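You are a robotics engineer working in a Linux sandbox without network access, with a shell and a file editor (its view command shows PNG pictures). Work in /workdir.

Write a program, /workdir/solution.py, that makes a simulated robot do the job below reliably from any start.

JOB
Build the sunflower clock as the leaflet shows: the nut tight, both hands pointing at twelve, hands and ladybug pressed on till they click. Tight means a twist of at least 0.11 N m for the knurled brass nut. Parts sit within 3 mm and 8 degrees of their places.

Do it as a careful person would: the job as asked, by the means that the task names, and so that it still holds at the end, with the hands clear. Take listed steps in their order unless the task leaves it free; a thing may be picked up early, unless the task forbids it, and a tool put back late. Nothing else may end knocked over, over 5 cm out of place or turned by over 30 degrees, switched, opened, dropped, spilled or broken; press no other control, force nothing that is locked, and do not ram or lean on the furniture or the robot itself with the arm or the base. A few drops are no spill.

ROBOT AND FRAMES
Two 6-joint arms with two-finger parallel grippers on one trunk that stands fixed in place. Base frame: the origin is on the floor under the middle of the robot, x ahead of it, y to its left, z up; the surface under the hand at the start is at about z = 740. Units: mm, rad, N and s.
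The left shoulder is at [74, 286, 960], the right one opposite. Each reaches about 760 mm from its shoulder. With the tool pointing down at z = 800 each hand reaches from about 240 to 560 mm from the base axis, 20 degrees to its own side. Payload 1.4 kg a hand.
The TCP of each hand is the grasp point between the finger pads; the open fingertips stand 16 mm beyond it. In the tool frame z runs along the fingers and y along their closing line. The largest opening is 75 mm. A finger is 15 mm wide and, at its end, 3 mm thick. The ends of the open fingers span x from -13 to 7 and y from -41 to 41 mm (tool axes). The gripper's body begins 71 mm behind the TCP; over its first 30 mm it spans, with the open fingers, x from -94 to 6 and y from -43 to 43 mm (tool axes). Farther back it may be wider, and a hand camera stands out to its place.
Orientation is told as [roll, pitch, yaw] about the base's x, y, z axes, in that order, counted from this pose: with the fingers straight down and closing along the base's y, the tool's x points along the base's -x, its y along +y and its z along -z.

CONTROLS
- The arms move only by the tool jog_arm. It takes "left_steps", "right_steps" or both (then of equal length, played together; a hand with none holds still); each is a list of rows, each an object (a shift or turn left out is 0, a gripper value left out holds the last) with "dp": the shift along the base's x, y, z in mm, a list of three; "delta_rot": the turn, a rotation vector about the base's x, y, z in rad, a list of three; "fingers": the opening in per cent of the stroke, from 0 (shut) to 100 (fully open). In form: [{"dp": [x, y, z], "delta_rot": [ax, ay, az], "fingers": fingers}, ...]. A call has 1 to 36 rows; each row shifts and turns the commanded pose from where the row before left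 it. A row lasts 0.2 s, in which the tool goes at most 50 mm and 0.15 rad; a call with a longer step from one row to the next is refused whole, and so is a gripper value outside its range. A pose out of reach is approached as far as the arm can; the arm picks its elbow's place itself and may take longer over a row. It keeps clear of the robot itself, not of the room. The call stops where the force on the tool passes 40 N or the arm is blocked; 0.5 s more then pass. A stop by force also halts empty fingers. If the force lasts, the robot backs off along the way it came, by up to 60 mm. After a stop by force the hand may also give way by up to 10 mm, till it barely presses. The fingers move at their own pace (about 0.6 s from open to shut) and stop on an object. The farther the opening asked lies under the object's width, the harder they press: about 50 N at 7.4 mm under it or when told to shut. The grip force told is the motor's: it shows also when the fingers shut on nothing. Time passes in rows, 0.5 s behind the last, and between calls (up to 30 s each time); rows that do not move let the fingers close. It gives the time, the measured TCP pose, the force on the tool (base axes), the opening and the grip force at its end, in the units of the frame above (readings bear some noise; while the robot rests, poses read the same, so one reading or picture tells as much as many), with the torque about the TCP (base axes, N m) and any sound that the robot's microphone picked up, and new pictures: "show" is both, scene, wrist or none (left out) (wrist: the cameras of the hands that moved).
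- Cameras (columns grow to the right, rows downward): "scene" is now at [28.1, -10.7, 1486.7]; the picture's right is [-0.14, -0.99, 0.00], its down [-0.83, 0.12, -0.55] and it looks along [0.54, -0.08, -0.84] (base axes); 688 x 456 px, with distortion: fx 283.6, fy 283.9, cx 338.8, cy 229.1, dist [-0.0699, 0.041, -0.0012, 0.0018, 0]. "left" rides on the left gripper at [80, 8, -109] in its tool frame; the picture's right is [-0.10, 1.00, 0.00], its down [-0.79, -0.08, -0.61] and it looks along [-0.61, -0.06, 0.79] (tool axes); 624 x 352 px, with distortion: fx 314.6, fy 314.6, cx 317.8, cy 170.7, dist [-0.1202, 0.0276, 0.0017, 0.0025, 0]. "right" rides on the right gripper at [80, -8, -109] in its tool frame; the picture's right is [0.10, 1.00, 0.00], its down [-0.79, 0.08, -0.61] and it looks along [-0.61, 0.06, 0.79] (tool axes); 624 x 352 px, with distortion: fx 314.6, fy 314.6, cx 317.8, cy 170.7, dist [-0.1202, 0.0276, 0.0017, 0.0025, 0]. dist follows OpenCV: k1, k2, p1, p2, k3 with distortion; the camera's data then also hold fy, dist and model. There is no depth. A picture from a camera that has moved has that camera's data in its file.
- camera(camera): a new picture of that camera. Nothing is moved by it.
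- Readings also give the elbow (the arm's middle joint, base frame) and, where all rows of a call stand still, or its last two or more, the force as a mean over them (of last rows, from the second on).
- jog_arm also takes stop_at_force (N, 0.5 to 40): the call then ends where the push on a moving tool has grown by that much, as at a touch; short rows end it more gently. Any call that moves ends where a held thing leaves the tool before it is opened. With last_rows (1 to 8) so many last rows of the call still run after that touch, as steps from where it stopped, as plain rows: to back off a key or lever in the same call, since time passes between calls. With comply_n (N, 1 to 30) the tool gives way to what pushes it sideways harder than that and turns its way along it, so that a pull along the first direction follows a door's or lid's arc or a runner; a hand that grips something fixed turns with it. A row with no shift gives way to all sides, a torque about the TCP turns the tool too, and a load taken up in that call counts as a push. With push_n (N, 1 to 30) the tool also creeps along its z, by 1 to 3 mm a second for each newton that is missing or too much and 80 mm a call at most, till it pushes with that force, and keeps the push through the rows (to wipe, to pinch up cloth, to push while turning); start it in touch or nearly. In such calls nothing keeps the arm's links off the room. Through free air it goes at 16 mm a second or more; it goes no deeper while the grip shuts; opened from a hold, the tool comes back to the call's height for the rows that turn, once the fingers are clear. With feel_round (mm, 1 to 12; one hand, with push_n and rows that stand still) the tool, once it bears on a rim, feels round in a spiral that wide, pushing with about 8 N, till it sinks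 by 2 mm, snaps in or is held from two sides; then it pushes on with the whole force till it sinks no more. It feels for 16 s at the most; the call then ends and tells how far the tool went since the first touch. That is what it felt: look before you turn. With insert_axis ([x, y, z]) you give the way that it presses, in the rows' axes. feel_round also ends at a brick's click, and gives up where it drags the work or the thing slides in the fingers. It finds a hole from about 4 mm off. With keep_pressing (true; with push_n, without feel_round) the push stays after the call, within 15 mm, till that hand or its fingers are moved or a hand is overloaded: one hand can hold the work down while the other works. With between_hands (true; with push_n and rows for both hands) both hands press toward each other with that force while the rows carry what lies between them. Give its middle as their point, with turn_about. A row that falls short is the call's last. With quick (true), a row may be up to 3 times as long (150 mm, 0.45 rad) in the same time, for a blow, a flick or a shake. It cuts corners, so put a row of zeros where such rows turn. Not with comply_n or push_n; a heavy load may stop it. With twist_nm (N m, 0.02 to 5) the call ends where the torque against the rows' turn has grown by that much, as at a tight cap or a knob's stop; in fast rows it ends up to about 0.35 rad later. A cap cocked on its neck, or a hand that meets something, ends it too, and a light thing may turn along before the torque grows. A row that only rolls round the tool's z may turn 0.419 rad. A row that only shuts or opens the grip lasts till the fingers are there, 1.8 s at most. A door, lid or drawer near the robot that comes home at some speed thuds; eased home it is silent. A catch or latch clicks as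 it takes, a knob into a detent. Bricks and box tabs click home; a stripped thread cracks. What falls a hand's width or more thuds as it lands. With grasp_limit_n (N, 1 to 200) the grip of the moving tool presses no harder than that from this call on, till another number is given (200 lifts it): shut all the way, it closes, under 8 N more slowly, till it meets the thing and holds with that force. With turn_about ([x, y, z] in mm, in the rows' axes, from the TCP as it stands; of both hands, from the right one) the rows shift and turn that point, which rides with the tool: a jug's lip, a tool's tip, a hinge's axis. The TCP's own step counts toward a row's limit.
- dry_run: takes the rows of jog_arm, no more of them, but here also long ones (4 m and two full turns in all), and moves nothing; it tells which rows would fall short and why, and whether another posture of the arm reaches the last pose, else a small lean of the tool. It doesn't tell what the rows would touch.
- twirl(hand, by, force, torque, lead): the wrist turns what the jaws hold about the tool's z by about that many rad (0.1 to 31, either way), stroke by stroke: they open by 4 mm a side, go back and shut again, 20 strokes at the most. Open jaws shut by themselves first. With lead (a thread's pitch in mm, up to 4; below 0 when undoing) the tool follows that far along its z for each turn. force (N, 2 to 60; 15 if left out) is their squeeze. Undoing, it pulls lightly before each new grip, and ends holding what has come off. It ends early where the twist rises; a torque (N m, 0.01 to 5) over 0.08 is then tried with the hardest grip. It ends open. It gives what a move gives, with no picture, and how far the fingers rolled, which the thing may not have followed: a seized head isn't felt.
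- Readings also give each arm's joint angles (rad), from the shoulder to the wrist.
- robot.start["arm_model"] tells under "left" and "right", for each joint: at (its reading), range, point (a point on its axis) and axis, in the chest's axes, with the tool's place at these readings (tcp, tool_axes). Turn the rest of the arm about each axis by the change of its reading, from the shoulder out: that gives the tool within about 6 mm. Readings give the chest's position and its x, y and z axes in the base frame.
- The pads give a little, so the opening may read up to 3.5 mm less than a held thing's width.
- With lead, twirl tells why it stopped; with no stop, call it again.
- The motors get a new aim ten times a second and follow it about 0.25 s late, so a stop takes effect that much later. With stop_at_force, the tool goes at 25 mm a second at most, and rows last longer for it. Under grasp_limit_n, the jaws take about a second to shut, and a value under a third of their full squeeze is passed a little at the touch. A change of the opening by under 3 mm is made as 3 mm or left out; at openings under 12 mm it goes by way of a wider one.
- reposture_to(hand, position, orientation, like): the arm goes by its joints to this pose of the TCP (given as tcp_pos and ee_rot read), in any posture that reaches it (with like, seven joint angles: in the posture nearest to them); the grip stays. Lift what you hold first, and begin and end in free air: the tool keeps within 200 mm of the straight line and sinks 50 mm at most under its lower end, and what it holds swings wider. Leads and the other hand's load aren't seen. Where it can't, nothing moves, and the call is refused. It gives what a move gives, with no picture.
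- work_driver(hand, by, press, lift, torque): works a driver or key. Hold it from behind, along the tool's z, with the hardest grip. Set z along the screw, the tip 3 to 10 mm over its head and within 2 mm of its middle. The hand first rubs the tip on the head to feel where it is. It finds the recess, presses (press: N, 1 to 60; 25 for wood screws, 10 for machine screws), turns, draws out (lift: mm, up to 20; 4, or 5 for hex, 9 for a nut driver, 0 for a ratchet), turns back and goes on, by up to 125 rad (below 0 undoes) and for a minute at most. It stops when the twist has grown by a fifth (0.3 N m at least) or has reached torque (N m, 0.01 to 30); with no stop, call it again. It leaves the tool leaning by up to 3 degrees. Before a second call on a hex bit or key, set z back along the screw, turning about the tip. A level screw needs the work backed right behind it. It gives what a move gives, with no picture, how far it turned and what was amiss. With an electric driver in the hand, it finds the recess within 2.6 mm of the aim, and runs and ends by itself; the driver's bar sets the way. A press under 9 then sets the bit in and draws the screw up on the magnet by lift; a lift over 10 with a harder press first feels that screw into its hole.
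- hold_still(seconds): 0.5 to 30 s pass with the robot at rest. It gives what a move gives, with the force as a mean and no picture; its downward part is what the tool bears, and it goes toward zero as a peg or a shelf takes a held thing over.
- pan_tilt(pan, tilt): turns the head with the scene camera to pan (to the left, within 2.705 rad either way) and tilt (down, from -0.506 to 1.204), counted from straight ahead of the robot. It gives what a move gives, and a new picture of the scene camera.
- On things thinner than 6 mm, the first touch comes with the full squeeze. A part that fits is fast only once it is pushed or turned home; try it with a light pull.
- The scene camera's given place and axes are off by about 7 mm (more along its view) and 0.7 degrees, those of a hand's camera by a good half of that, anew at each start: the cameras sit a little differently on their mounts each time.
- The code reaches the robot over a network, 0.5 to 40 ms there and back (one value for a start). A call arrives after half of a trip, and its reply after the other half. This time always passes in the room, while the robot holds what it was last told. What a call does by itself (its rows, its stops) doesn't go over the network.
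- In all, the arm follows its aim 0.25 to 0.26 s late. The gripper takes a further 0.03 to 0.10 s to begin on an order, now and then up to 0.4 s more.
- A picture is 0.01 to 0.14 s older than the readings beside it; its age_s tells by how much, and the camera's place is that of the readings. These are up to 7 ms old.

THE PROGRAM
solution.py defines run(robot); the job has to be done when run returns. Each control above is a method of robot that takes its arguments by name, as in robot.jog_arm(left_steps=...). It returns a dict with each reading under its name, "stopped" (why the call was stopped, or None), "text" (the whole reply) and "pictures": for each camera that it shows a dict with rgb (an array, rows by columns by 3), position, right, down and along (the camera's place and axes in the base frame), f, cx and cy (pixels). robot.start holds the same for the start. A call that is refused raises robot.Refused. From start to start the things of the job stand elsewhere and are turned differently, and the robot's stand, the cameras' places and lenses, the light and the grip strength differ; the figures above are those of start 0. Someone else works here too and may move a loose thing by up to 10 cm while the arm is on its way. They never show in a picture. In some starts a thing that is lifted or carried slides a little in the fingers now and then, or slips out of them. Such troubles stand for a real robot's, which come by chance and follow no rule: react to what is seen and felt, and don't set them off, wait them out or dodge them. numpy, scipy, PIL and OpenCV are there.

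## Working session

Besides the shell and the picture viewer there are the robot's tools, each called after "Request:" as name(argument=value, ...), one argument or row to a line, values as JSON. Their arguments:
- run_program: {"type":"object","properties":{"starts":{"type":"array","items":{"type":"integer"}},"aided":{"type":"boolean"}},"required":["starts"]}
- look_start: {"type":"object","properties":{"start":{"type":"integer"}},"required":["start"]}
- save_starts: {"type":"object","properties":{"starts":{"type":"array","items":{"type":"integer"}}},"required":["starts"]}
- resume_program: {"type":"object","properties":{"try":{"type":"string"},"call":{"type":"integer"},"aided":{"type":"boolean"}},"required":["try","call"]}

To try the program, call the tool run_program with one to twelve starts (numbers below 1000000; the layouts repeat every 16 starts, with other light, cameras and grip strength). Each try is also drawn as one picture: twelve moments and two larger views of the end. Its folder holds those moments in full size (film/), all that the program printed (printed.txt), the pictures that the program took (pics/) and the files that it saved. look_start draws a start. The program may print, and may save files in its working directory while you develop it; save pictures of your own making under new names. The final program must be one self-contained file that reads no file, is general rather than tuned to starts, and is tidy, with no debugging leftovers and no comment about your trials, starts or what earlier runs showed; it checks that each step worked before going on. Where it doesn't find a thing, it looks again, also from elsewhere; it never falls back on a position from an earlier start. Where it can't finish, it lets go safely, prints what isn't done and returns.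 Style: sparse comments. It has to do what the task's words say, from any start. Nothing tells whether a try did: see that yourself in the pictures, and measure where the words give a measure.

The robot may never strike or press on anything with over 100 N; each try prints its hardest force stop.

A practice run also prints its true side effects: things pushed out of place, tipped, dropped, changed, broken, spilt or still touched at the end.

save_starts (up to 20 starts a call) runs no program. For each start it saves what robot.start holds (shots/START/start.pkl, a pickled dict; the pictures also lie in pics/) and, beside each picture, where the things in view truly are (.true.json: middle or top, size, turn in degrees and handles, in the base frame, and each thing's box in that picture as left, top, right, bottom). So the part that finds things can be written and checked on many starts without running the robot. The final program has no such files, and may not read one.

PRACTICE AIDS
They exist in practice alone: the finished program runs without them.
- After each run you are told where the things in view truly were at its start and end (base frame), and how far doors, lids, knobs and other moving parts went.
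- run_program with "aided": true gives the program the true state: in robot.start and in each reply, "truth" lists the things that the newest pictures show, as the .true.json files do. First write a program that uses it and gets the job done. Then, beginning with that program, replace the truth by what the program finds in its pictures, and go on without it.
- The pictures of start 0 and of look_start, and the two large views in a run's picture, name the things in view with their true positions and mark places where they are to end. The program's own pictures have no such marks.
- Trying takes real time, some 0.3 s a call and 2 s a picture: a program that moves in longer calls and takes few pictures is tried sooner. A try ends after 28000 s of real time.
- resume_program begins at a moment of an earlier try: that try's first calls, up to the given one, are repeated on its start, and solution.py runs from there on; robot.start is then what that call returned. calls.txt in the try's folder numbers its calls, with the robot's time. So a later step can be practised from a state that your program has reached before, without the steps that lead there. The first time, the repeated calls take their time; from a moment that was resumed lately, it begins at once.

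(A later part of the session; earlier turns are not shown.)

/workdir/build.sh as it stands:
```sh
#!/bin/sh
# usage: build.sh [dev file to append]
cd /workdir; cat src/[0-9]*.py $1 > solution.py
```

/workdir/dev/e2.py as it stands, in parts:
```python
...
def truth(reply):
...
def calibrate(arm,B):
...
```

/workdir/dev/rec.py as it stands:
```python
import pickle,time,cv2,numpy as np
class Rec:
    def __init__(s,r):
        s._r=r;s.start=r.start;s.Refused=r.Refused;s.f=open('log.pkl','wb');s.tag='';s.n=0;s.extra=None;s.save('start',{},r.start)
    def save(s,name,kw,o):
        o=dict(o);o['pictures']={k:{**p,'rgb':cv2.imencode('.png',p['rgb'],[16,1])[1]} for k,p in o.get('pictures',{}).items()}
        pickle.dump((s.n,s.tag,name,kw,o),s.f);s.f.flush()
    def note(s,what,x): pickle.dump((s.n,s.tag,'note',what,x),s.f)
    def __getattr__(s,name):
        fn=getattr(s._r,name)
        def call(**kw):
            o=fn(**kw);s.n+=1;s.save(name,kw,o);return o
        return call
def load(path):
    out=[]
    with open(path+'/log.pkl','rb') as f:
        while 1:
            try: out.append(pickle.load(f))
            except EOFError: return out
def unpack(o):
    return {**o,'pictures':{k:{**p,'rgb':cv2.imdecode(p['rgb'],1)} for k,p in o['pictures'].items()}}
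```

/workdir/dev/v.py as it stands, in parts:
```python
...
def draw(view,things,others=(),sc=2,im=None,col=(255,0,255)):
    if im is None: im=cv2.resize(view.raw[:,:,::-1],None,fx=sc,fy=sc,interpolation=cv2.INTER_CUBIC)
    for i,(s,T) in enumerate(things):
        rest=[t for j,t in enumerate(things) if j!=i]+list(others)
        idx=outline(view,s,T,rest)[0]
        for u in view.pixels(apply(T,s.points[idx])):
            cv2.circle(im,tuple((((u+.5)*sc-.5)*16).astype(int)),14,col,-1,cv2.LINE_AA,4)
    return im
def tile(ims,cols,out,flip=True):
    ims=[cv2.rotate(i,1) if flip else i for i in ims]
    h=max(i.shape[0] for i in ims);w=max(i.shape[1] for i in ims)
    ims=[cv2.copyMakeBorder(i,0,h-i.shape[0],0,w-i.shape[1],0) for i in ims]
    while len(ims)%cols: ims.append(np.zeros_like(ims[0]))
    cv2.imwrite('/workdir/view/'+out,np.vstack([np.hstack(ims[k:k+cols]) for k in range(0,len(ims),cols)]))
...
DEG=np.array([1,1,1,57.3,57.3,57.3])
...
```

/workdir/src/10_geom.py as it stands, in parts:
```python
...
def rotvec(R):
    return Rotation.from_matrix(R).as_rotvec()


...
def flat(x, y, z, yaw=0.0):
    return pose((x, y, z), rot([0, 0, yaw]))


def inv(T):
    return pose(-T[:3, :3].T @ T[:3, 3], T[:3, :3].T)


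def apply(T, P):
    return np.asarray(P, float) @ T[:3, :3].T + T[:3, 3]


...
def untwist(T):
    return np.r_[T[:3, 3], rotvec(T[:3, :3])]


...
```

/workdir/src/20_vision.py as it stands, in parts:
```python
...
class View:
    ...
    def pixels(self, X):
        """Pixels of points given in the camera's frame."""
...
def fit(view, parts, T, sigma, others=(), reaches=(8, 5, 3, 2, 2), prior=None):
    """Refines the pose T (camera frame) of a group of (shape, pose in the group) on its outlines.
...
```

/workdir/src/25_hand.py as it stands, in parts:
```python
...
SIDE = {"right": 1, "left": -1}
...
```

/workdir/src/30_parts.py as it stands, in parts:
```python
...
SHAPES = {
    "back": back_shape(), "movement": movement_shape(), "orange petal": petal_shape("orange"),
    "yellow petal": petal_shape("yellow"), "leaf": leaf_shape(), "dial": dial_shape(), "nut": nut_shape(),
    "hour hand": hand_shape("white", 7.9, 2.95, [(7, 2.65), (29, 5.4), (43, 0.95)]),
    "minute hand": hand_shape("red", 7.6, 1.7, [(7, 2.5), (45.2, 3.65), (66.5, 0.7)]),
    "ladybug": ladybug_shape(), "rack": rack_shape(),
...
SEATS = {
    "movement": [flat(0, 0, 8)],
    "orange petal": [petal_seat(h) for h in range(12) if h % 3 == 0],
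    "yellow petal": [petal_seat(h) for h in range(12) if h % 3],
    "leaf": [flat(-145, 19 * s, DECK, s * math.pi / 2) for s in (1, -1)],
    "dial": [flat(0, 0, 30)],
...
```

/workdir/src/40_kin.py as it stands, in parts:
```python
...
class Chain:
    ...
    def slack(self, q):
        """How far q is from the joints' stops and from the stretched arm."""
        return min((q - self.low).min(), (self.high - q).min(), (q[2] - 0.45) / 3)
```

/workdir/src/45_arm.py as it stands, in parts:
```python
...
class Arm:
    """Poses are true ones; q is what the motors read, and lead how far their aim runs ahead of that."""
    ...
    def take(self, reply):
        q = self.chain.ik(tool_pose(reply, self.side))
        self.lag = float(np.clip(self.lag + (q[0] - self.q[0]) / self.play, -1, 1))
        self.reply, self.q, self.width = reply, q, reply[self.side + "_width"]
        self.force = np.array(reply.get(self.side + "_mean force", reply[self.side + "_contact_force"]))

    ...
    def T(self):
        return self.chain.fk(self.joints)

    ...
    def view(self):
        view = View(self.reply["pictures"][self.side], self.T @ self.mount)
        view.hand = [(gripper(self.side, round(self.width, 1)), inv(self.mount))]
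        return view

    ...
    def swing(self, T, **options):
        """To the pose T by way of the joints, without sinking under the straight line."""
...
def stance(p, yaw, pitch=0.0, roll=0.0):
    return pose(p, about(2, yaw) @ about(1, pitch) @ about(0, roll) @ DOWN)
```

Request:
resume_program(
  try="runs/016_start4",
  call=252,
  aided=true,
)

```text
start 4: the program ran to its end; ended at 464 s after 3 calls; force stops 0; side effects: sc minute is still touched; picture: runs/017_start4/film.png
truly, at the start (base frame, mm): green clock back middle [377.0, -47.0, 758.0], turned -88.0 degrees; black clock movement middle [440.0, -216.0, 772.0], turned -123.0 degrees; orange petal middle [254.0, 196.0, 747.0], turned -89.0 degrees; yellow petal middle [380.0, 326.0, 747.0], turned 63.0 degrees; yellow petal middle [483.0, 350.0, 747.0], turned -170.0 degrees; orange petal middle [287.0, 393.0, 747.0], turned -110.0 degrees; yellow petal middle [312.0, 303.0, 747.0], turned 101.0 degrees; yellow petal middle [324.0, 495.0, 747.0], turned 34.0 degrees; orange petal middle [389.0, 104.0, 747.0], turned 30.0 degrees; yellow petal middle [558.0, 475.0, 747.0], turned 78.0 degrees; orange petal middle [509.0, 241.0, 747.0], turned -131.0 degrees; yellow petal middle [364.0, 215.0, 747.0], turned 22.0 degrees; yellow petal middle [561.0, 154.0, 747.0], turned 20.0 degrees; brown clock dial middle [521.0, -382.0, 771.0], turned -91.0 degrees; green leaf middle [266.0, -247.0, 747.0], turned 80.0 degrees; green leaf middle [357.0, -190.0, 747.0], turned -94.0 degrees
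truly, at the end (base frame, mm): green clock back middle [374.0, -49.0, 758.0], turned -89.0 degrees; black clock movement middle [423.0, -47.0, 780.0], turned -89.0 degrees; orange petal middle [254.0, 196.0, 747.0], turned -89.0 degrees; yellow petal middle [380.0, 326.0, 747.0], turned 63.0 degrees; yellow petal middle [483.0, 350.0, 747.0], turned -170.0 degrees; orange petal middle [287.0, 393.0, 747.0], turned -110.0 degrees; yellow petal middle [312.0, 303.0, 747.0], turned 101.0 degrees; yellow petal middle [324.0, 495.0, 747.0], turned 34.0 degrees; orange petal middle [389.0, 104.0, 747.0], turned 30.0 degrees; yellow petal middle [658.0, 288.0, 747.0], turned 22.0 degrees; yellow petal middle [558.0, 475.0, 747.0], turned 78.0 degrees; orange petal middle [509.0, 241.0, 747.0], turned -131.0 degrees; yellow petal middle [364.0, 215.0, 747.0], turned 22.0 degrees; yellow petal middle [561.0, 154.0, 747.0], turned 20.0 degrees; brown clock dial middle [423.0, -48.0, 778.0], turned -87.0 degrees; green leaf middle [280.0, -94.0, 762.0], turned -89.0 degrees
  0.75 -1.25] F [2.12 0.03 4.  ] 0.2s
  back 0.74 147 [ 0.    0.01 -0.03 -0.04  0.01  0.12] held 0.83 [-0.04  0.01  0.16 -0.03 -0.06 -0.05] ERR [ 2.29 -1.01  9.79 -0.38  0.68 -1.42] F [2.12 0.03 4.  ] 0.1s
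  back 0.75 150 [ 0.    0.   -0.01 -0.    0.01  0.09] held 0.83 [-0.08  0.    0.13 -0.03 -0.05 -0.03] ERR [ 2.2  -1.02  9.94 -0.4   0.63 -1.54] F [2.12 0.03 4.  ] 0.1s
t: 462.3
left_tcp_pos: [198.3, 520.5, 951.1]
left_ee_rot: [0.005, -0.011, 0.904]
left_contact_force: [0.0, -0.4, -0.1]
left_mean force: [0.01, -0.01, -0.03]
left_moment: [0.01, 0.01, 0.02]
left_width: 74.9
left_grip_force: 0.0
left_joint angles: [-0.993, 0.119, 0.0, 1.813, 1.199, 1.574, -0.089]
left_elbow: [88.0, 342.9, 1221.9]
right_tcp_pos: [422.8, -45.6, 830.2]
right_ee_rot: [-0.009, 0.004, 0.066]
right_contact_force: [-2.5, -2.3, 8.0]
right_mean force: [0.01, -0.45, 8.57]
right_moment: [0.02, -0.01, 0.04]
right_width: 14.7
right_grip_force: 59.1
right_joint angles: [0.565, 0.948, 0.0, 1.038, 1.162, 1.576, 0.499]
right_elbow: [258.1, -174.1, 1114.0]
right joints allow a turn about the tool's z of: [1.571, -2.618]
the right tool went since the first touch: [0.3, 0.1, -0.1]
chest position: [0.0, -0.0, 960.0]
chest axes: [[1.0, 0.0, 0.0001], [0.0, 1.0, 0.0], [-0.0001, 0.0, 1.0]]
head pan, tilt: [0.192, 1.11]
  back 0.73 147 [-0.93  1.97 -1.23 -0.16  0.12  0.14] held 0.89 [ 0.03  0.07  0.15  0.   -0.07 -0.07] ERR [ 2.38 -0.79 10.    0.97  0.32 -0.57] F [ 0.01 -0.45  8.57] 0.2s
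t: 463.8
left_tcp_pos: [198.4, 520.5, 951.1]
left_ee_rot: [0.005, -0.011, 0.904]
left_contact_force: [0.4, -0.9, 1.1]
left_mean force: [-0.04, 0.26, -0.22]
left_moment: [0.0, 0.03, -0.01]
left_width: 74.9
left_grip_force: 0.0
left_joint angles: [-0.993, 0.119, 0.0, 1.813, 1.199, 1.574, -0.089]
left_elbow: [88.0, 342.9, 1221.9]
right_tcp_pos: [422.7, -45.4, 829.7]
right_ee_rot: [-0.009, 0.004, 0.065]
right_contact_force: [1.1, -0.8, 13.4]
right_mean force: [0.38, -0.64, 12.04]
right_moment: [-0.01, 0.01, 0.05]
right_width: 14.7
right_grip_force: 59.0
right_joint angles: [0.567, 0.948, 0.0, 1.04, 1.161, 1.578, 0.503]
right_elbow: [258.1, -174.1, 1114.0]
right joints allow a turn about the tool's z of: [1.571, -2.618]
chest position: [-0.1, -0.0, 960.0]
chest axes: [[1.0, 0.0, 0.0002], [0.0, 1.0, 0.0], [-0.0002, 0.0, 1.0]]
head pan, tilt: [0.192, 1.11]
  back 0.72 146 [-0.05  0.09 -0.48 -0.03  0.06  0.11] held 0.87 [-0.1  -0.04  0.11  0.01 -0.06  0.03] ERR [ 2.26 -0.91 10.09  1.02  0.21 -0.73] F [ 0.38 -0.64 12.04] 0.2s
```

```bash
cd /workdir && cat > dev/t15.py <<'E'
exec(open('/workdir/dev/v.py').read())
sys.path.insert(0,'/workdir/dev');import rec
L0=rec.load('runs/012_start4');st=rec.unpack(L0[0][4]);off=[o for n,t,name,kw,o in L0 if name=='note'][-1][0]
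class R: start=st
A=Arm(R,'right');A.offset=off
L={n:rec.unpack(o) for n,t,name,kw,o in rec.load('runs/016_start4') if name!='note'}
I4=np.eye(4);B=flat(423,-49,740,math.radians(2))
group=[(SHAPES['back'],I4),(SHAPES['movement'],SEATS['movement'][0]),(SHAPES['dial'],flat(0,0,31)),(SHAPES['leaf'],SEATS['leaf'][1])]
ims=[]
for n in L:
    if not L[n]['pictures'] or n not in(3,4,25,35,36,51): continue
    A.take(L[n]);v=A.view()
    f=fit(v,group,inv(v.T)@B,[4,4,3,.015,.015,.03],v.hand)
    print(n,'%.2f'%f.share,untwist(inv(B)@v.T@f.T)*DEG)
    for kind,z in(('dial',31),('movement',8),('nut',46.5))+((('hour hand',57.5),) if n>10 else ()):
        g=fit(v,[(SHAPES[kind],I4)],f.T@flat(0,0,z),[.01,1,3,.001,.001,.02],v.hand+[(s,f.T@a) for s,a in group if s is not SHAPES[kind]]+([(SHAPES['nut'],f.T@flat(0,0,46.5))] if kind in('movement','dial') else [])+([(SHAPES['hour hand'],f.T@flat(0,0,57.5))] if n>10 and kind!='hour hand' else []),reaches=(5,3,2,2))
        print('   ',kind,'%.2f %d'%(g.share,g.count),untwist(inv(f.T)@g.T)*DEG)
    G=group+[(SHAPES['nut'],flat(0,0,46.5))]+([(SHAPES['hour hand'],flat(0,0,57.5))] if n>10 else [])
    im=draw(v,[(s,f.T@a) for s,a in G],v.hand,sc=5);c=(v.pixels(apply(f.T,[0,0,55]))*5).astype(int)
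    im=cv2.copyMakeBorder(im,260,260,260,260,0);ims.append(im[c[1]:c[1]+520,c[0]:c[0]+520])
tile(ims,3,'s.png')
E
python dev/t15.py
```

```text
3 0.78 [ 2.4   0.45  2.24 -0.17 -0.14 -0.19]
    dial 0.96 117 [-0.   -0.01 31.01  0.    0.   -0.1 ]
    movement 0.58 10 [-0.    0.07  8.38 -0.    0.   -0.  ]
    nut 0.70 60 [-0.    0.22 47.21  0.   -0.   -0.03]
25 0.74 [ 0.07  3.74  2.33 -0.16 -0.03  0.04]
    dial 0.92 113 [-0.   -0.03 30.98 -0.   -0.    0.  ]
    movement 0.86 5 [-0.    0.41  8.48 -0.    0.    0.  ]
    nut 0.48 24 [-0.    0.32 47.53 -0.    0.   -0.02]
    hour hand 0.88 78 [-0.    0.23 56.79 -0.   -0.    0.14]
35 0.72 [ 0.81  3.    1.32 -0.2  -0.17 -0.33]
    dial 0.88 108 [-0.   -0.02 31.    0.   -0.   -0.05]
    movement 1.00 5 [-0.    0.19  8.79 -0.    0.    0.  ]
    nut 0.52 26 [-0.    0.2  47.84 -0.    0.   -0.03]
    hour hand 0.53 42 [-0.    0.21 57.06 -0.   -0.   -0.12]
36 0.70 [ 0.85  2.92  1.42 -0.13  0.04 -0.25]
    dial 0.89 104 [-0.   -0.02 30.98 -0.   -0.   -0.02]
    movement 0.00 0 [-0. -0.  8. -0. -0.  0.]
    nut 0.69 34 [-0.    0.41 53.33 -0.    0.    0.03]
    hour hand 0.35 28 [-0.    0.28 56.43 -0.   -0.   -0.48]
51 0.76 [ 0.51  3.06  2.05 -0.47  0.18 -0.06]
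    dial 0.90 116 [-0.    0.01 31.01  0.    0.   -0.03]
    movement 1.00 5 [-0.    0.04  8.16 -0.    0.   -0.  ]
    nut 0.62 34 [-0.    0.08 47.76 -0.    0.   -0.01]
    hour hand 0.83 76 [-0.   -0.1  56.42 -0.   -0.    0.18]
```

View /workdir/view/s.png

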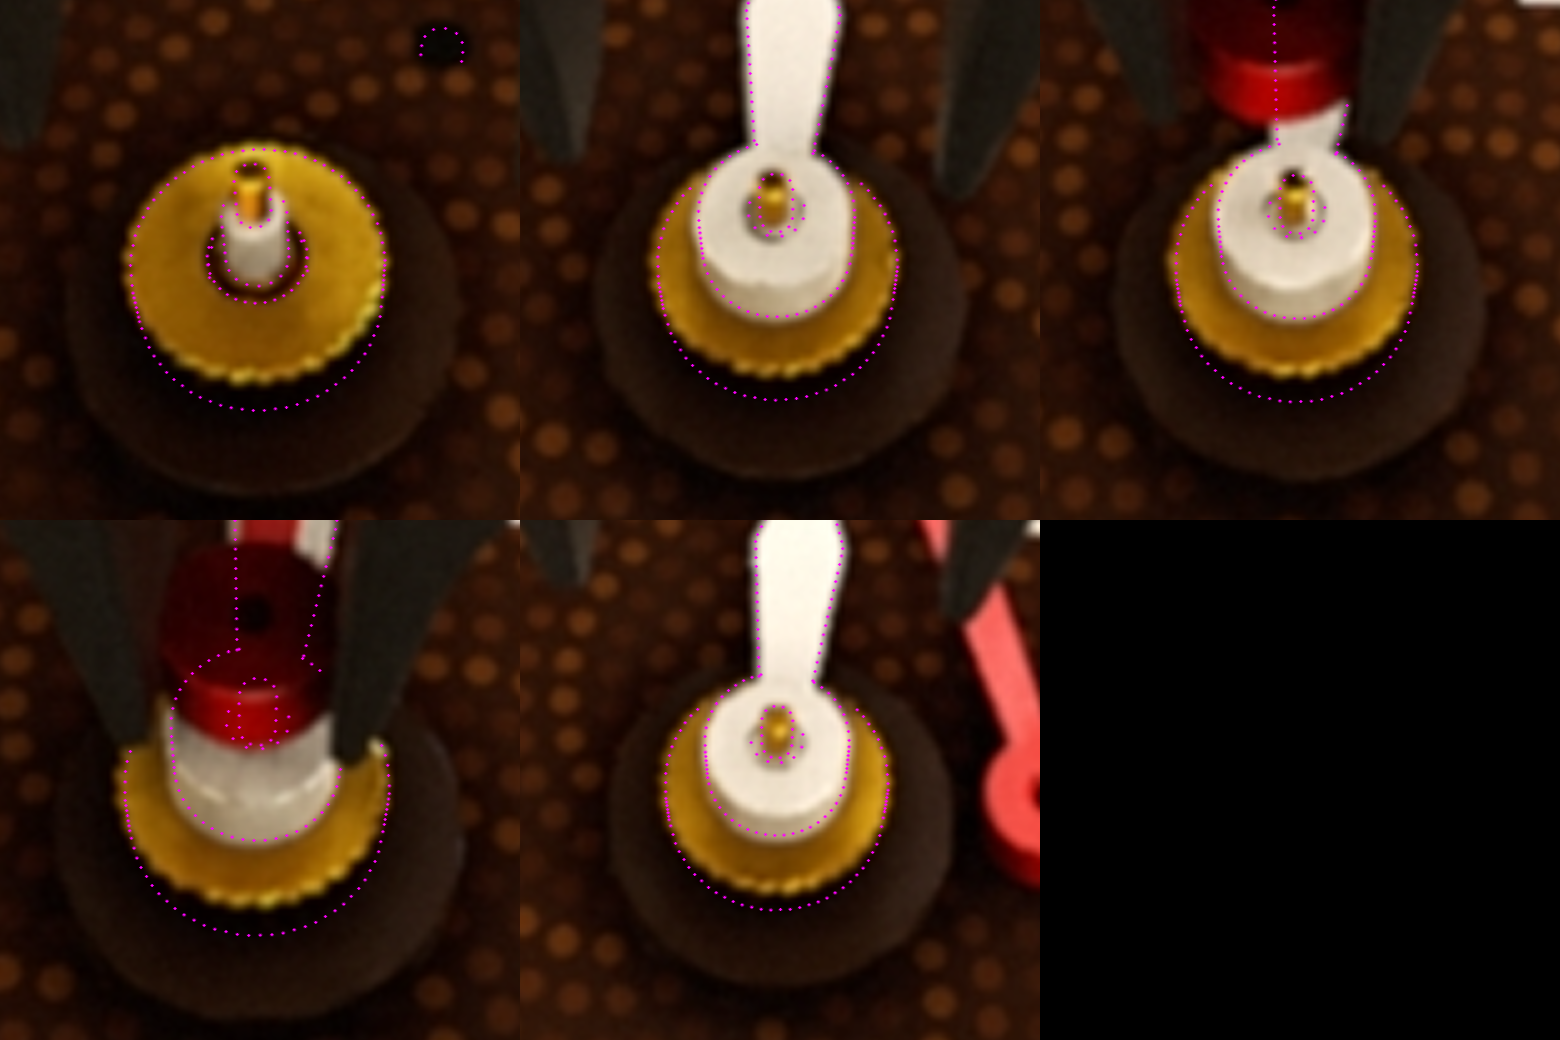

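```bash
cd /workdir && cat dev/x.py > dev/e2.py && cat >> dev/e2.py <<'E'
def run(robot):
    robot=Rec(robot);L=Arm(robot,'left');A=Arm(robot,'right');t0=time.time()
    for a in(L,A):
        s=-SIDE[a.side];a.swing(stance(a.chain.base+[240*math.cos(1.25),s*240*math.sin(1.25),960],s*1.25))
    th=[]
    for pan in(.4,-.4):
        r=robot.pan_tilt(pan=pan,tilt=1.0);th+=truth(r)
    B=[T for k,T in th if k=='back'][0]
    r=robot.dry_run(right_steps=[{'dp':[100,300,0],'delta_rot':[0,0,1.5]},{'dp':[0,190,-160],'delta_rot':[0,-.4,0]},{'dp':[600,0,0]}]);print({k:v for k,v in r.items() if k!='truth'})
    for a in(L,A):
        P=a.T;print(a.side);calibrate(a,B);a.swing(P);print(a.friction*1e3)
    print(time.time()-t0)
E
./build.sh dev/e2.py
```

```text
(no output)
```

Request:
run_program(
  starts=[16,17,18,19],
  aided=true,
)

```text
start 16: the program ran to its end; ended at 41 s after 13 calls; force stops 0; side effects: none; picture: runs/018_start16/film.png
truly, at the start (base frame, mm): green clock back middle [411.0, -200.0, 758.0], turned -90.0 degrees; black clock movement middle [497.0, -407.0, 772.0], turned -102.0 degrees; orange petal middle [262.0, 14.0, 747.0], turned -147.0 degrees; yellow petal middle [269.0, -66.0, 747.0], turned 47.0 degrees; yellow petal middle [270.0, 196.0, 747.0], turned 86.0 degrees; orange petal middle [394.0, -58.0, 747.0], turned 84.0 degrees; yellow petal middle [342.0, 83.0, 747.0], turned -99.0 degrees; yellow petal middle [650.0, 106.0, 747.0], turned -130.0 degrees; orange petal middle [291.0, 299.0, 747.0], turned 85.0 degrees; yellow petal middle [479.0, -71.0, 747.0], turned -159.0 degrees; yellow petal middle [566.0, 209.0, 747.0], turned -1.0 degrees; orange petal middle [383.0, 268.0, 747.0], turned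 97.0 degrees; yellow petal middle [496.0, 26.0, 747.0], turned 123.0 degrees; yellow petal middle [420.0, 78.0, 747.0], turned -87.0 degrees; brown clock dial middle [558.0, -563.0, 771.0], turned -114.0 degrees; green leaf middle [277.0, -326.0, 747.0], turned -2.0 degrees
truly, at the end (base frame, mm): green clock back middle [411.0, -200.0, 758.0], turned -90.0 degrees; black clock movement middle [497.0, -407.0, 772.0], turned -102.0 degrees; orange petal middle [262.0, 14.0, 747.0], turned -147.0 degrees; yellow petal middle [269.0, -66.0, 747.0], turned 47.0 degrees; yellow petal middle [270.0, 196.0, 747.0], turned 86.0 degrees; orange petal middle [394.0, -58.0, 747.0], turned 84.0 degrees; yellow petal middle [342.0, 83.0, 747.0], turned -99.0 degrees; yellow petal middle [650.0, 106.0, 747.0], turned -130.0 degrees; orange petal middle [291.0, 299.0, 747.0], turned 85.0 degrees; yellow petal middle [479.0, -71.0, 747.0], turned -159.0 degrees; yellow petal middle [566.0, 209.0, 747.0], turned -1.0 degrees; orange petal middle [383.0, 268.0, 747.0], turned 97.0 degrees; yellow petal middle [496.0, 26.0, 747.0], turned 123.0 degrees; yellow petal middle [420.0, 78.0, 747.0], turned -87.0 degrees; brown clock dial middle [558.0, -563.0, 771.0], turned -114.0 degrees; green leaf middle [277.0, -326.0, 747.0], turned -2.0 degrees
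{'stopped': None, 'text': "right hand would fall short: row 3 (row 3: the arm can't take that pose from this posture; short by 261.0 mm and 0.0 rad; no clear posture reaches the last pose from here)", 'right hand would fall short': "row 3 (row 3: the arm can't take that pose from this posture; short by 261.0 mm and 0.0 rad; no clear posture reaches the last pose from here)", 'pictures': {}}
left
skip
skip
skip
skip
0.65 309 [  0.82 -11.46  12.75  -3.1   -0.83   1.25]
[  1.54   1.43  10.12  38.74 -17.62  11.96] [-4.45  4.59  0.02] 1.4412423475281178
[ 5.16 12.71  4.38  3.06  4.3   4.43]
right
0.93 398 [ 2.61 -7.76 -0.46 -1.73 -0.52 -2.73]
0.81 336 [ 0.92  3.16  1.66 -0.15 -1.13  0.08]
0.91 340 [-3.99 -0.25  0.07 -0.08  0.23  0.34]
0.91 498 [ 0.91 -0.73 -0.82 -0.34 -0.15  0.08]
0.86 328 [ 2.06 -0.1   0.21  0.15 -0.06 -0.32]
[-10.94  -2.78   1.39   4.52 -48.13 -49.28] [-1.27  2.66  0.  ] 10.07324239225867
[ 3.56 12.91  6.9   5.36  4.28  5.12]
64.63566827774048

start 17: the program ran to its end; ended at 40 s after 14 calls; force stops 0; side effects: none; picture: runs/018_start17/film.png
truly, at the start (base frame, mm): green clock back middle [380.0, -193.0, 758.0], turned -90.0 degrees; black clock movement middle [555.0, -401.0, 772.0], turned 110.0 degrees; orange petal middle [313.0, -16.0, 747.0], turned -62.0 degrees; yellow petal middle [418.0, 298.0, 747.0], turned 5.0 degrees; yellow petal middle [368.0, 79.0, 747.0], turned -15.0 degrees; orange petal middle [607.0, -53.0, 747.0], turned 157.0 degrees; yellow petal middle [284.0, 118.0, 747.0], turned -59.0 degrees; yellow petal middle [461.0, -58.0, 747.0], turned 166.0 degrees; orange petal middle [566.0, -240.0, 747.0], turned -120.0 degrees; yellow petal middle [486.0, 79.0, 747.0], turned -82.0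 degrees; yellow petal middle [328.0, 239.0, 747.0], turned -139.0 degrees; orange petal middle [242.0, -8.0, 747.0], turned 79.0 degrees; yellow petal middle [591.0, 162.0, 747.0], turned 169.0 degrees; yellow petal middle [592.0, 47.0, 747.0], turned -151.0 degrees; brown clock dial middle [514.0, -603.0, 771.0], turned -96.0 degrees; green leaf middle [283.0, -399.0, 747.0], turned -115.0 degrees
truly, at the end (base frame, mm): green clock back middle [380.0, -193.0, 758.0], turned -90.0 degrees; black clock movement middle [555.0, -401.0, 772.0], turned 110.0 degrees; orange petal middle [313.0, -16.0, 747.0], turned -62.0 degrees; yellow petal middle [418.0, 298.0, 747.0], turned 5.0 degrees; yellow petal middle [368.0, 79.0, 747.0], turned -15.0 degrees; orange petal middle [607.0, -53.0, 747.0], turned 157.0 degrees; yellow petal middle [284.0, 118.0, 747.0], turned -59.0 degrees; yellow petal middle [461.0, -58.0, 747.0], turned 166.0 degrees; orange petal middle [566.0, -240.0, 747.0], turned -120.0 degrees; yellow petal middle [486.0, 79.0, 747.0], turned -82.0 degrees; yellow petal middle [328.0, 239.0, 747.0], turned -139.0 degrees; orange petal middle [242.0, -8.0, 747.0], turned 79.0 degrees; yellow petal middle [591.0, 162.0, 747.0], turned 169.0 degrees; yellow petal middle [592.0, 47.0, 747.0], turned -151.0 degrees; brown clock dial middle [514.0, -603.0, 771.0], turned -96.0 degrees; green leaf middle [283.0, -399.0, 747.0], turned -115.0 degrees
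{'stopped': None, 'text': "right hand would fall short: row 3 (row 3: the arm can't take that pose from this posture; short by 267.0 mm and 0.0 rad; no clear posture reaches the last pose from here)", 'right hand would fall short': "row 3 (row 3: the arm can't take that pose from this posture; short by 267.0 mm and 0.0 rad; no clear posture reaches the last pose from here)", 'pictures': {}}
left
0.82 463 [ 4.82 11.32 -2.8   1.52  0.97  2.98]
skip
skip
skip
0.67 336 [-0.87 -2.87  0.08 -0.46  0.44 -0.06]
[ -7.3    0.73   2.62 -32.76  11.34  34.67] [ 4.23 -3.68  0.01] 2.4458021114932427
[ 3.84 14.31  5.5   2.46  4.    4.  ]
right
0.91 393 [ 1.07 -3.65 -3.01 -1.4   0.09  0.37]
0.84 370 [ 0.35  0.4   1.18 -0.05 -0.24 -0.05]
0.89 357 [-3.   -0.48  0.7   0.35  0.35  0.13]
0.95 534 [ 0.36 -0.47 -0.45 -0.15  0.1   0.02]
0.81 336 [ 1.29  0.29 -0.14 -0.08 -0.1  -0.12]
[ -5.2   -0.4   -7.06  -2.3  -22.18   6.04] [3.03 2.39 0.  ] 4.385011922713355
[ 4.49 13.09  6.99  4.    4.37  4.56]
65.18769645690918

start 18: the program ran to its end; ended at 45 s after 14 calls; force stops 0; side effects: none; picture: runs/018_start18/film.png
truly, at the start (base frame, mm): green clock back middle [411.0, -100.0, 758.0], turned -90.0 degrees; black clock movement middle [450.0, -322.0, 772.0], turned 133.0 degrees; orange petal middle [396.0, 95.0, 747.0], turned -165.0 degrees; yellow petal middle [345.0, 33.0, 747.0], turned -175.0 degrees; yellow petal middle [322.0, 400.0, 747.0], turned -15.0 degrees; orange petal middle [344.0, 320.0, 747.0], turned 114.0 degrees; yellow petal middle [267.0, 311.0, 747.0], turned 62.0 degrees; yellow petal middle [290.0, 108.0, 747.0], turned -149.0 degrees; orange petal middle [590.0, 83.0, 747.0], turned -88.0 degrees; yellow petal middle [581.0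, -240.0, 747.0], turned -54.0 degrees; yellow petal middle [409.0, 197.0, 747.0], turned -95.0 degrees; orange petal middle [447.0, 24.0, 747.0], turned -175.0 degrees; yellow petal middle [575.0, 223.0, 747.0], turned -44.0 degrees; yellow petal middle [631.0, -63.0, 747.0], turned 101.0 degrees; brown clock dial middle [589.0, -478.0, 771.0], turned -101.0 degrees; green leaf middle [290.0, -297.0, 747.0], turned -107.0 degrees
truly, at the end (base frame, mm): green clock back middle [411.0, -100.0, 758.0], turned -90.0 degrees; black clock movement middle [450.0, -322.0, 772.0], turned 133.0 degrees; orange petal middle [396.0, 95.0, 747.0], turned -165.0 degrees; yellow petal middle [345.0, 33.0, 747.0], turned -175.0 degrees; yellow petal middle [322.0, 400.0, 747.0], turned -15.0 degrees; orange petal middle [344.0, 320.0, 747.0], turned 114.0 degrees; yellow petal middle [267.0, 311.0, 747.0], turned 62.0 degrees; yellow petal middle [290.0, 108.0, 747.0], turned -149.0 degrees; orange petal middle [590.0, 83.0, 747.0], turned -88.0 degrees; yellow petal middle [581.0, -240.0, 747.0], turned -54.0 degrees; yellow petal middle [409.0, 197.0, 747.0], turned -95.0 degrees; orange petal middle [447.0, 24.0, 747.0], turned -175.0 degrees; yellow petal middle [575.0, 223.0, 747.0], turned -44.0 degrees; yellow petal middle [631.0, -63.0, 747.0], turned 101.0 degrees; brown clock dial middle [589.0, -478.0, 771.0], turned -101.0 degrees; green leaf middle [290.0, -297.0, 747.0], turned -107.0 degrees
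{'stopped': None, 'text': "right hand would fall short: row 3 (row 3: the arm can't take that pose from this posture; short by 261.0 mm and 0.0 rad; no clear posture reaches the last pose from here)", 'right hand would fall short': "row 3 (row 3: the arm can't take that pose from this posture; short by 261.0 mm and 0.0 rad; no clear posture reaches the last pose from here)", 'pictures': {}}
left
0.73 385 [-3.25  7.65 -7.79  0.81  2.84 -1.44]
skip
skip
skip
0.64 313 [-0.75 -2.33 -0.01  0.23 -0.32 -0.02]
[-12.66  -4.12  -0.46 -38.27 -27.05  -7.72] [ 7.47 -3.39 -0.02] 2.9193334771383888
[ 3.76 13.14  4.91  3.26  4.    4.36]
right
0.93 439 [ 0.64 -4.84 -5.13 -1.78  0.74  0.86]
0.83 352 [-0.    0.05  1.57 -0.13 -0.09 -0.02]
0.90 369 [-3.94 -1.07  1.2   0.41  0.31  0.06]
0.92 504 [ 0.29  0.18 -0.5   0.1   0.14  0.07]
0.89 400 [ 2.48  0.78 -0.97 -0.04 -0.18 -0.32]
[ -2.75  -2.22  -2.77 -22.59 -18.59  12.9 ] [6.39 3.84 0.01] 8.347764880936042
[ 3.63 11.84  6.26  4.79  4.01  5.01]
68.2884464263916

start 19: the program ran to its end; ended at 43 s after 14 calls; force stops 0; side effects: none; picture: runs/018_start19/film.png
truly, at the start (base frame, mm): green clock back middle [405.0, -208.0, 758.0], turned -89.0 degrees; black clock movement middle [438.0, -396.0, 772.0], turned -90.0 degrees; orange petal middle [322.0, -70.0, 747.0], turned 31.0 degrees; yellow petal middle [645.0, 156.0, 747.0], turned 122.0 degrees; yellow petal middle [263.0, 241.0, 747.0], turned 27.0 degrees; orange petal middle [475.0, -64.0, 747.0], turned 132.0 degrees; yellow petal middle [274.0, 141.0, 747.0], turned -77.0 degrees; yellow petal middle [389.0, 265.0, 747.0], turned 84.0 degrees; orange petal middle [550.0, 101.0, 747.0], turned -10.0 degrees; yellow petal middle [601.0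, 7.0, 747.0], turned 60.0 degrees; yellow petal middle [479.0, 246.0, 747.0], turned -7.0 degrees; orange petal middle [451.0, 89.0, 747.0], turned -151.0 degrees; yellow petal middle [362.0, 84.0, 747.0], turned 97.0 degrees; yellow petal middle [599.0, -181.0, 747.0], turned -45.0 degrees; brown clock dial middle [544.0, -575.0, 771.0], turned -122.0 degrees; green leaf middle [281.0, -438.0, 747.0], turned 52.0 degrees
truly, at the end (base frame, mm): green clock back middle [405.0, -208.0, 758.0], turned -89.0 degrees; black clock movement middle [438.0, -396.0, 772.0], turned -90.0 degrees; orange petal middle [322.0, -70.0, 747.0], turned 31.0 degrees; yellow petal middle [645.0, 156.0, 747.0], turned 122.0 degrees; yellow petal middle [263.0, 241.0, 747.0], turned 27.0 degrees; orange petal middle [475.0, -64.0, 747.0], turned 132.0 degrees; yellow petal middle [274.0, 141.0, 747.0], turned -77.0 degrees; yellow petal middle [389.0, 265.0, 747.0], turned 84.0 degrees; orange petal middle [550.0, 101.0, 747.0], turned -10.0 degrees; yellow petal middle [601.0, 7.0, 747.0], turned 60.0 degrees; yellow petal middle [479.0, 246.0, 747.0], turned -7.0 degrees; orange petal middle [451.0, 89.0, 747.0], turned -151.0 degrees; yellow petal middle [362.0, 84.0, 747.0], turned 97.0 degrees; yellow petal middle [599.0, -181.0, 747.0], turned -45.0 degrees; brown clock dial middle [544.0, -575.0, 771.0], turned -122.0 degrees; green leaf middle [281.0, -438.0, 747.0], turned 52.0 degrees
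{'stopped': None, 'text': "right hand would fall short: row 3 (row 3: the arm can't take that pose from this posture; short by 262.0 mm and 0.0 rad; no clear posture reaches the last pose from here)", 'right hand would fall short': "row 3 (row 3: the arm can't take that pose from this posture; short by 262.0 mm and 0.0 rad; no clear posture reaches the last pose from here)", 'pictures': {}}
left
0.73 388 [  2.02 -10.34   8.07  -0.89  -2.07  -0.97]
skip
skip
skip
0.62 309 [-0.03 -1.96  1.11 -0.17 -0.32  0.23]
[ 12.75  -4.54  22.73  18.18  18.59 -10.01] [-3.71  1.22  0.  ] 2.038022152079708
[ 4.23 14.44  5.5   4.11  3.49  4.59]
right
0.90 373 [ 2.57  5.22  0.83 -0.43 -0.98  2.56]
0.82 369 [-0.35 -1.08 -0.62  0.39  0.35 -0.1 ]
0.93 372 [-2.64 -1.05  0.83  0.74  0.14  0.16]
0.93 510 [ 1.   -0.52  0.23 -0.02 -0.17  0.03]
0.88 345 [ 1.75  0.13 -0.07 -0.15 -0.11 -0.08]
[-2.55 -3.21  1.45 17.91  5.55 56.07] [-3.29  0.31 -0.01] 6.000236503331769
[ 2.46 11.95  6.9   5.29  2.62  2.75]
68.50787830352783
```

```bash
cd /workdir; for d in runs/018* runs/019* runs/02*; do echo $d; cut -c1-900 $d/printed.txt; done
```

```text
runs/018_start16
{'stopped': None, 'text': "right hand would fall short: row 3 (row 3: the arm can't take that pose from this posture; short by 261.0 mm and 0.0 rad; no clear posture reaches the last pose from here)", 'right hand would fall short': "row 3 (row 3: the arm can't take that pose from this posture; short by 261.0 mm and 0.0 rad; no clear posture reaches the last pose from here)", 'pictures': {}}
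left
skip
skip
skip
skip
0.65 309 [  0.82 -11.46  12.75  -3.1   -0.83   1.25]
[  1.54   1.43  10.12  38.74 -17.62  11.96] [-4.45  4.59  0.02] 1.4412423475281178
[ 5.16 12.71  4.38  3.06  4.3   4.43]
right
0.93 398 [ 2.61 -7.76 -0.46 -1.73 -0.52 -2.73]
0.81 336 [ 0.92  3.16  1.66 -0.15 -1.13  0.08]
0.91 340 [-3.99 -0.25  0.07 -0.08  0.23  0.34]
0.91 498 [ 0.91 -0.73 -0.82 -0.34 -0.15  0.08]
0.86 328 [ 2.06 -0.1   0.21  0.15 -0.06 -0.32]
[-10.94  -2.78   1.39   4.52 -48.13 -49.28] [-1.27  2.66  0.  ] 10.07324239225867
[ 3.56 12.91  6.9   5.36  4.28  5.12]
64.63566827774048
runs/018_start17
{'stopped': None, 'text': "right hand would fall short: row 3 (row 3: the arm can't take that pose from this posture; short by 267.0 mm and 0.0 rad; no clear posture reaches the last pose from here)", 'right hand would fall short': "row 3 (row 3: the arm can't take that pose from this posture; short by 267.0 mm and 0.0 rad; no clear posture reaches the last pose from here)", 'pictures': {}}
left
0.82 463 [ 4.82 11.32 -2.8   1.52  0.97  2.98]
skip
skip
skip
0.67 336 [-0.87 -2.87  0.08 -0.46  0.44 -0.06]
[ -7.3    0.73   2.62 -32.76  11.34  34.67] [ 4.23 -3.68  0.01] 2.4458021114932427
[ 3.84 14.31  5.5   2.46  4.    4.  ]
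right
0.91 393 [ 1.07 -3.65 -3.01 -1.4   0.09  0.37]
0.84 370 [ 0.35  0.4   1.18 -0.05 -0.24 -0.05]
0.89 357 [-3.   -0.48  0.7   0.35  0.35  0.13]
0.95 534 [ 0.36 -0.47 -0.45 -0.15  0.1   0.02]
0.81 336 [ 1.29  0.29 -0.14 -0.08 -0.1  -0.12]
[ -5.2   -0.4   -7.06  -2.3  -22.18   6.04] [3.03 2.39 0.  ] 4.385011922713355
[ 4.49 13.09  6.99  4.    4.37  4.56]
65.18769645690918
runs/018_start18
{'stopped': None, 'text': "right hand would fall short: row 3 (row 3: the arm can't take that pose from this posture; short by 261.0 mm and 0.0 rad; no clear posture reaches the last pose from here)", 'right hand would fall short': "row 3 (row 3: the arm can't take that pose from this posture; short by 261.0 mm and 0.0 rad; no clear posture reaches the last pose from here)", 'pictures': {}}
left
0.73 385 [-3.25  7.65 -7.79  0.81  2.84 -1.44]
skip
skip
skip
0.64 313 [-0.75 -2.33 -0.01  0.23 -0.32 -0.02]
[-12.66  -4.12  -0.46 -38.27 -27.05  -7.72] [ 7.47 -3.39 -0.02] 2.9193334771383888
[ 3.76 13.14  4.91  3.26  4.    4.36]
right
0.93 439 [ 0.64 -4.84 -5.13 -1.78  0.74  0.86]
0.83 352 [-0.    0.05  1.57 -0.13 -0.09 -0.02]
0.90 369 [-3.94 -1.07  1.2   0.41  0.31  0.06]
0.92 504 [ 0.29  0.18 -0.5   0.1   0.14  0.07]
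0.89 400 [ 2.48  0.78 -0.97 -0.04 -0.18 -0.32]
[ -2.75  -2.22  -2.77 -22.59 -18.59  12.9 ] [6.39 3.84 0.01] 8.347764880936042
[ 3.63 11.84  6.26  4.79  4.01  5.01]
68.2884464263916
runs/018_start19
{'stopped': None, 'text': "right hand would fall short: row 3 (row 3: the arm can't take that pose from this posture; short by 262.0 mm and 0.0 rad; no clear posture reaches the last pose from here)", 'right hand would fall short': "row 3 (row 3: the arm can't take that pose from this posture; short by 262.0 mm and 0.0 rad; no clear posture reaches the last pose from here)", 'pictures': {}}
left
0.73 388 [  2.02 -10.34   8.07  -0.89  -2.07  -0.97]
skip
skip
skip
0.62 309 [-0.03 -1.96  1.11 -0.17 -0.32  0.23]
[ 12.75  -4.54  22.73  18.18  18.59 -10.01] [-3.71  1.22  0.  ] 2.038022152079708
[ 4.23 14.44  5.5   4.11  3.49  4.59]
right
0.90 373 [ 2.57  5.22  0.83 -0.43 -0.98  2.56]
0.82 369 [-0.35 -1.08 -0.62  0.39  0.35 -0.1 ]
0.93 372 [-2.64 -1.05  0.83  0.74  0.14  0.16]
0.93 510 [ 1.   -0.52  0.23 -0.02 -0.17  0.03]
0.88 345 [ 1.75  0.13 -0.07 -0.15 -0.11 -0.08]
[-2.55 -3.21  1.45 17.91  5.55 56.07] [-3.29  0.31 -0.01] 6.000236503331769
[ 2.46 11.95  6.9   5.29  2.62  2.75]
68.50787830352783
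runs/019*
runs/02*cut: 'runs/019*/printed.txt': No such file or directory
cut: 'runs/02*/printed.txt': No such file or directory
```

```bash
cd /workdir && cat dev/x.py > dev/e2.py && cat >> dev/e2.py <<'E'
def run(robot):
    A=Arm(robot,'right');out=[]
    def tm(name,f):
        t=time.time();r=f();out.append('%s %.2f'%(name,time.time()-t))
    for i in range(2):
        tm('1row',lambda:robot.jog_arm(right_steps=[{}]))
        tm('30rows',lambda:robot.jog_arm(right_steps=[{'dp':[0,0,1-2*i]}]*30))
        tm('1row+pic',lambda:robot.jog_arm(right_steps=[{}],show='wrist'))
        tm('cam',lambda:robot.camera(camera='right'))
        tm('scene',lambda:robot.camera(camera='scene'))
        tm('dry',lambda:robot.dry_run(right_steps=[{'dp':[0,0,-100]}]))
        tm('dryfail',lambda:robot.dry_run(right_steps=[{'dp':[900,0,-100]}]))
    print(out)
    T=A.T
    for p,yaw,pitch in(((240,-40,800),.96,-.4),((240,-40,800),0,-.4),((240,-40,800),0,0),((200,0,770),0,-.3),((200,0,770),1,0),((220,-100,770),0,-.3),((220,-200,770),0,-.3),((220,-300,770),0,-.3),((220,-300,770),0,0),((220,100,770),1,0),((220,100,770),0,-.3)):
        G=stance(p,yaw,pitch);r=robot.dry_run(right_steps=[{'dp':(G[:3,3]-T[:3,3]).tolist(),'delta_rot':rotvec(G[:3,:3]@T[:3,:3].T).tolist()}]);print(p,yaw,pitch,'%.2f'%A.slack(G),r['text'][-90:])
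E
./build.sh dev/e2.py
```

```text
(no output)
```

Request:
run_program(
  starts=[20],
  aided=true,
)

```text
start 20: the program ran to its end; ended at 17 s after 25 calls; force stops 0; side effects: none; picture: runs/019_start20/film.png
truly, at the start (base frame, mm): green clock back middle [377.0, -47.0, 758.0], turned -88.0 degrees; black clock movement middle [440.0, -215.0, 772.0], turned -123.0 degrees; orange petal middle [254.0, 196.0, 747.0], turned -89.0 degrees; yellow petal middle [380.0, 327.0, 747.0], turned 63.0 degrees; yellow petal middle [483.0, 350.0, 747.0], turned -170.0 degrees; orange petal middle [287.0, 393.0, 747.0], turned -110.0 degrees; yellow petal middle [312.0, 303.0, 747.0], turned 101.0 degrees; yellow petal middle [324.0, 496.0, 747.0], turned 34.0 degrees; orange petal middle [389.0, 104.0, 747.0], turned 30.0 degrees; yellow petal middle [658.0, 288.0, 747.0], turned 22.0 degrees; yellow petal middle [558.0, 475.0, 747.0], turned 78.0 degrees; orange petal middle [508.0, 241.0, 747.0], turned -131.0 degrees; yellow petal middle [364.0, 215.0, 747.0], turned 22.0 degrees; yellow petal middle [561.0, 154.0, 747.0], turned 20.0 degrees; brown clock dial middle [521.0, -382.0, 771.0], turned -91.0 degrees; green leaf middle [266.0, -247.0, 747.0], turned 80.0 degrees
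truly, at the end (base frame, mm): green clock back middle [377.0, -47.0, 758.0], turned -88.0 degrees; black clock movement middle [440.0, -215.0, 772.0], turned -123.0 degrees; orange petal middle [254.0, 196.0, 747.0], turned -89.0 degrees; yellow petal middle [380.0, 327.0, 747.0], turned 63.0 degrees; yellow petal middle [483.0, 350.0, 747.0], turned -170.0 degrees; orange petal middle [287.0, 393.0, 747.0], turned -110.0 degrees; yellow petal middle [312.0, 303.0, 747.0], turned 101.0 degrees; yellow petal middle [324.0, 496.0, 747.0], turned 34.0 degrees; orange petal middle [389.0, 104.0, 747.0], turned 30.0 degrees; yellow petal middle [658.0, 288.0, 747.0], turned 22.0 degrees; yellow petal middle [558.0, 475.0, 747.0], turned 78.0 degrees; orange petal middle [508.0, 241.0, 747.0], turned -131.0 degrees; yellow petal middle [364.0, 215.0, 747.0], turned 22.0 degrees; yellow petal middle [561.0, 154.0, 747.0], turned 20.0 degrees; brown clock dial middle [521.0, -382.0, 771.0], turned -91.0 degrees; green leaf middle [266.0, -247.0, 747.0], turned 80.0 degrees
['1row 1.04', '30rows 5.42', '1row+pic 2.72', 'cam 0.74', 'scene 0.99', 'dry 0.18', 'dryfail 0.37', '1row 1.10', '30rows 8.43', '1row+pic 2.51', 'cam 0.75', 'scene 0.96', 'dry 0.19', 'dryfail 0.42']
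(240, -40, 800) 0.96 -0.4 0.63 every row is in reach
(240, -40, 800) 0 -0.4 0.60 every row is in reach
(240, -40, 800) 0 0 0.51 every row is in reach
(200, 0, 770) 0 -0.3 0.56 rom here; it does with the tool turned by [-0.175, 0.192, -0.052] rad about the base axes)
(200, 0, 770) 1 0 0.47 e from here; it does with the tool turned by [-0.105, 0.506, 0.0] rad about the base axes)
(220, -100, 770) 0 -0.3 0.57 rom here; it does with the tool turned by [-0.175, 0.192, -0.052] rad about the base axes)
(220, -200, 770) 0 -0.3 0.28 rom here; it does with the tool turned by [-0.175, 0.192, -0.052] rad about the base axes)
(220, -300, 770) 0 -0.3 0.15 rom here; it does with the tool turned by [-0.175, 0.192, -0.052] rad about the base axes)
(220, -300, 770) 0 0 0.43 every row is in reach
(220, 100, 770) 1 0 0.25 er arm; short by 109.0 mm and 0.349 rad; another posture of the arm reaches the last pose)
(220, 100, 770) 0 -0.3 0.38 rom here; it does with the tool turned by [-0.175, 0.192, -0.052] rad about the base axes)
```

```bash
cd /workdir; head -c 500 runs/019*/printed.txt; python dev/sh.py 18 3,4 2 1; python - <<'E'
import sys,glob;sys.path.insert(0,'/workdir/dev');import rec,cv2,numpy as np
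ims=[]
for d in sorted(glob.glob('runs/018*'))[:2]:
    for n,t,name,kw,o in rec.load(d):
        if name=='pan_tilt': ims.append(rec.unpack(o)['pictures']['scene']['rgb'][:,:,::-1])
cv2.imwrite('view/s.png',np.vstack([np.hstack(ims[:2]),np.hstack(ims[2:])]))
E
```

```text
['1row 1.04', '30rows 5.42', '1row+pic 2.72', 'cam 0.74', 'scene 0.99', 'dry 0.18', 'dryfail 0.37', '1row 1.10', '30rows 8.43', '1row+pic 2.51', 'cam 0.75', 'scene 0.96', 'dry 0.19', 'dryfail 0.42']
(240, -40, 800) 0.96 -0.4 0.63 every row is in reach
(240, -40, 800) 0 -0.4 0.60 every row is in reach
(240, -40, 800) 0 0 0.51 every row is in reach
(200, 0, 770) 0 -0.3 0.56 rom here; it does with the tool turned by [-0.175, 0.192, -0.052] rad about the base axes)
(200, 0, 770) 1 0 0.47 e from here
```

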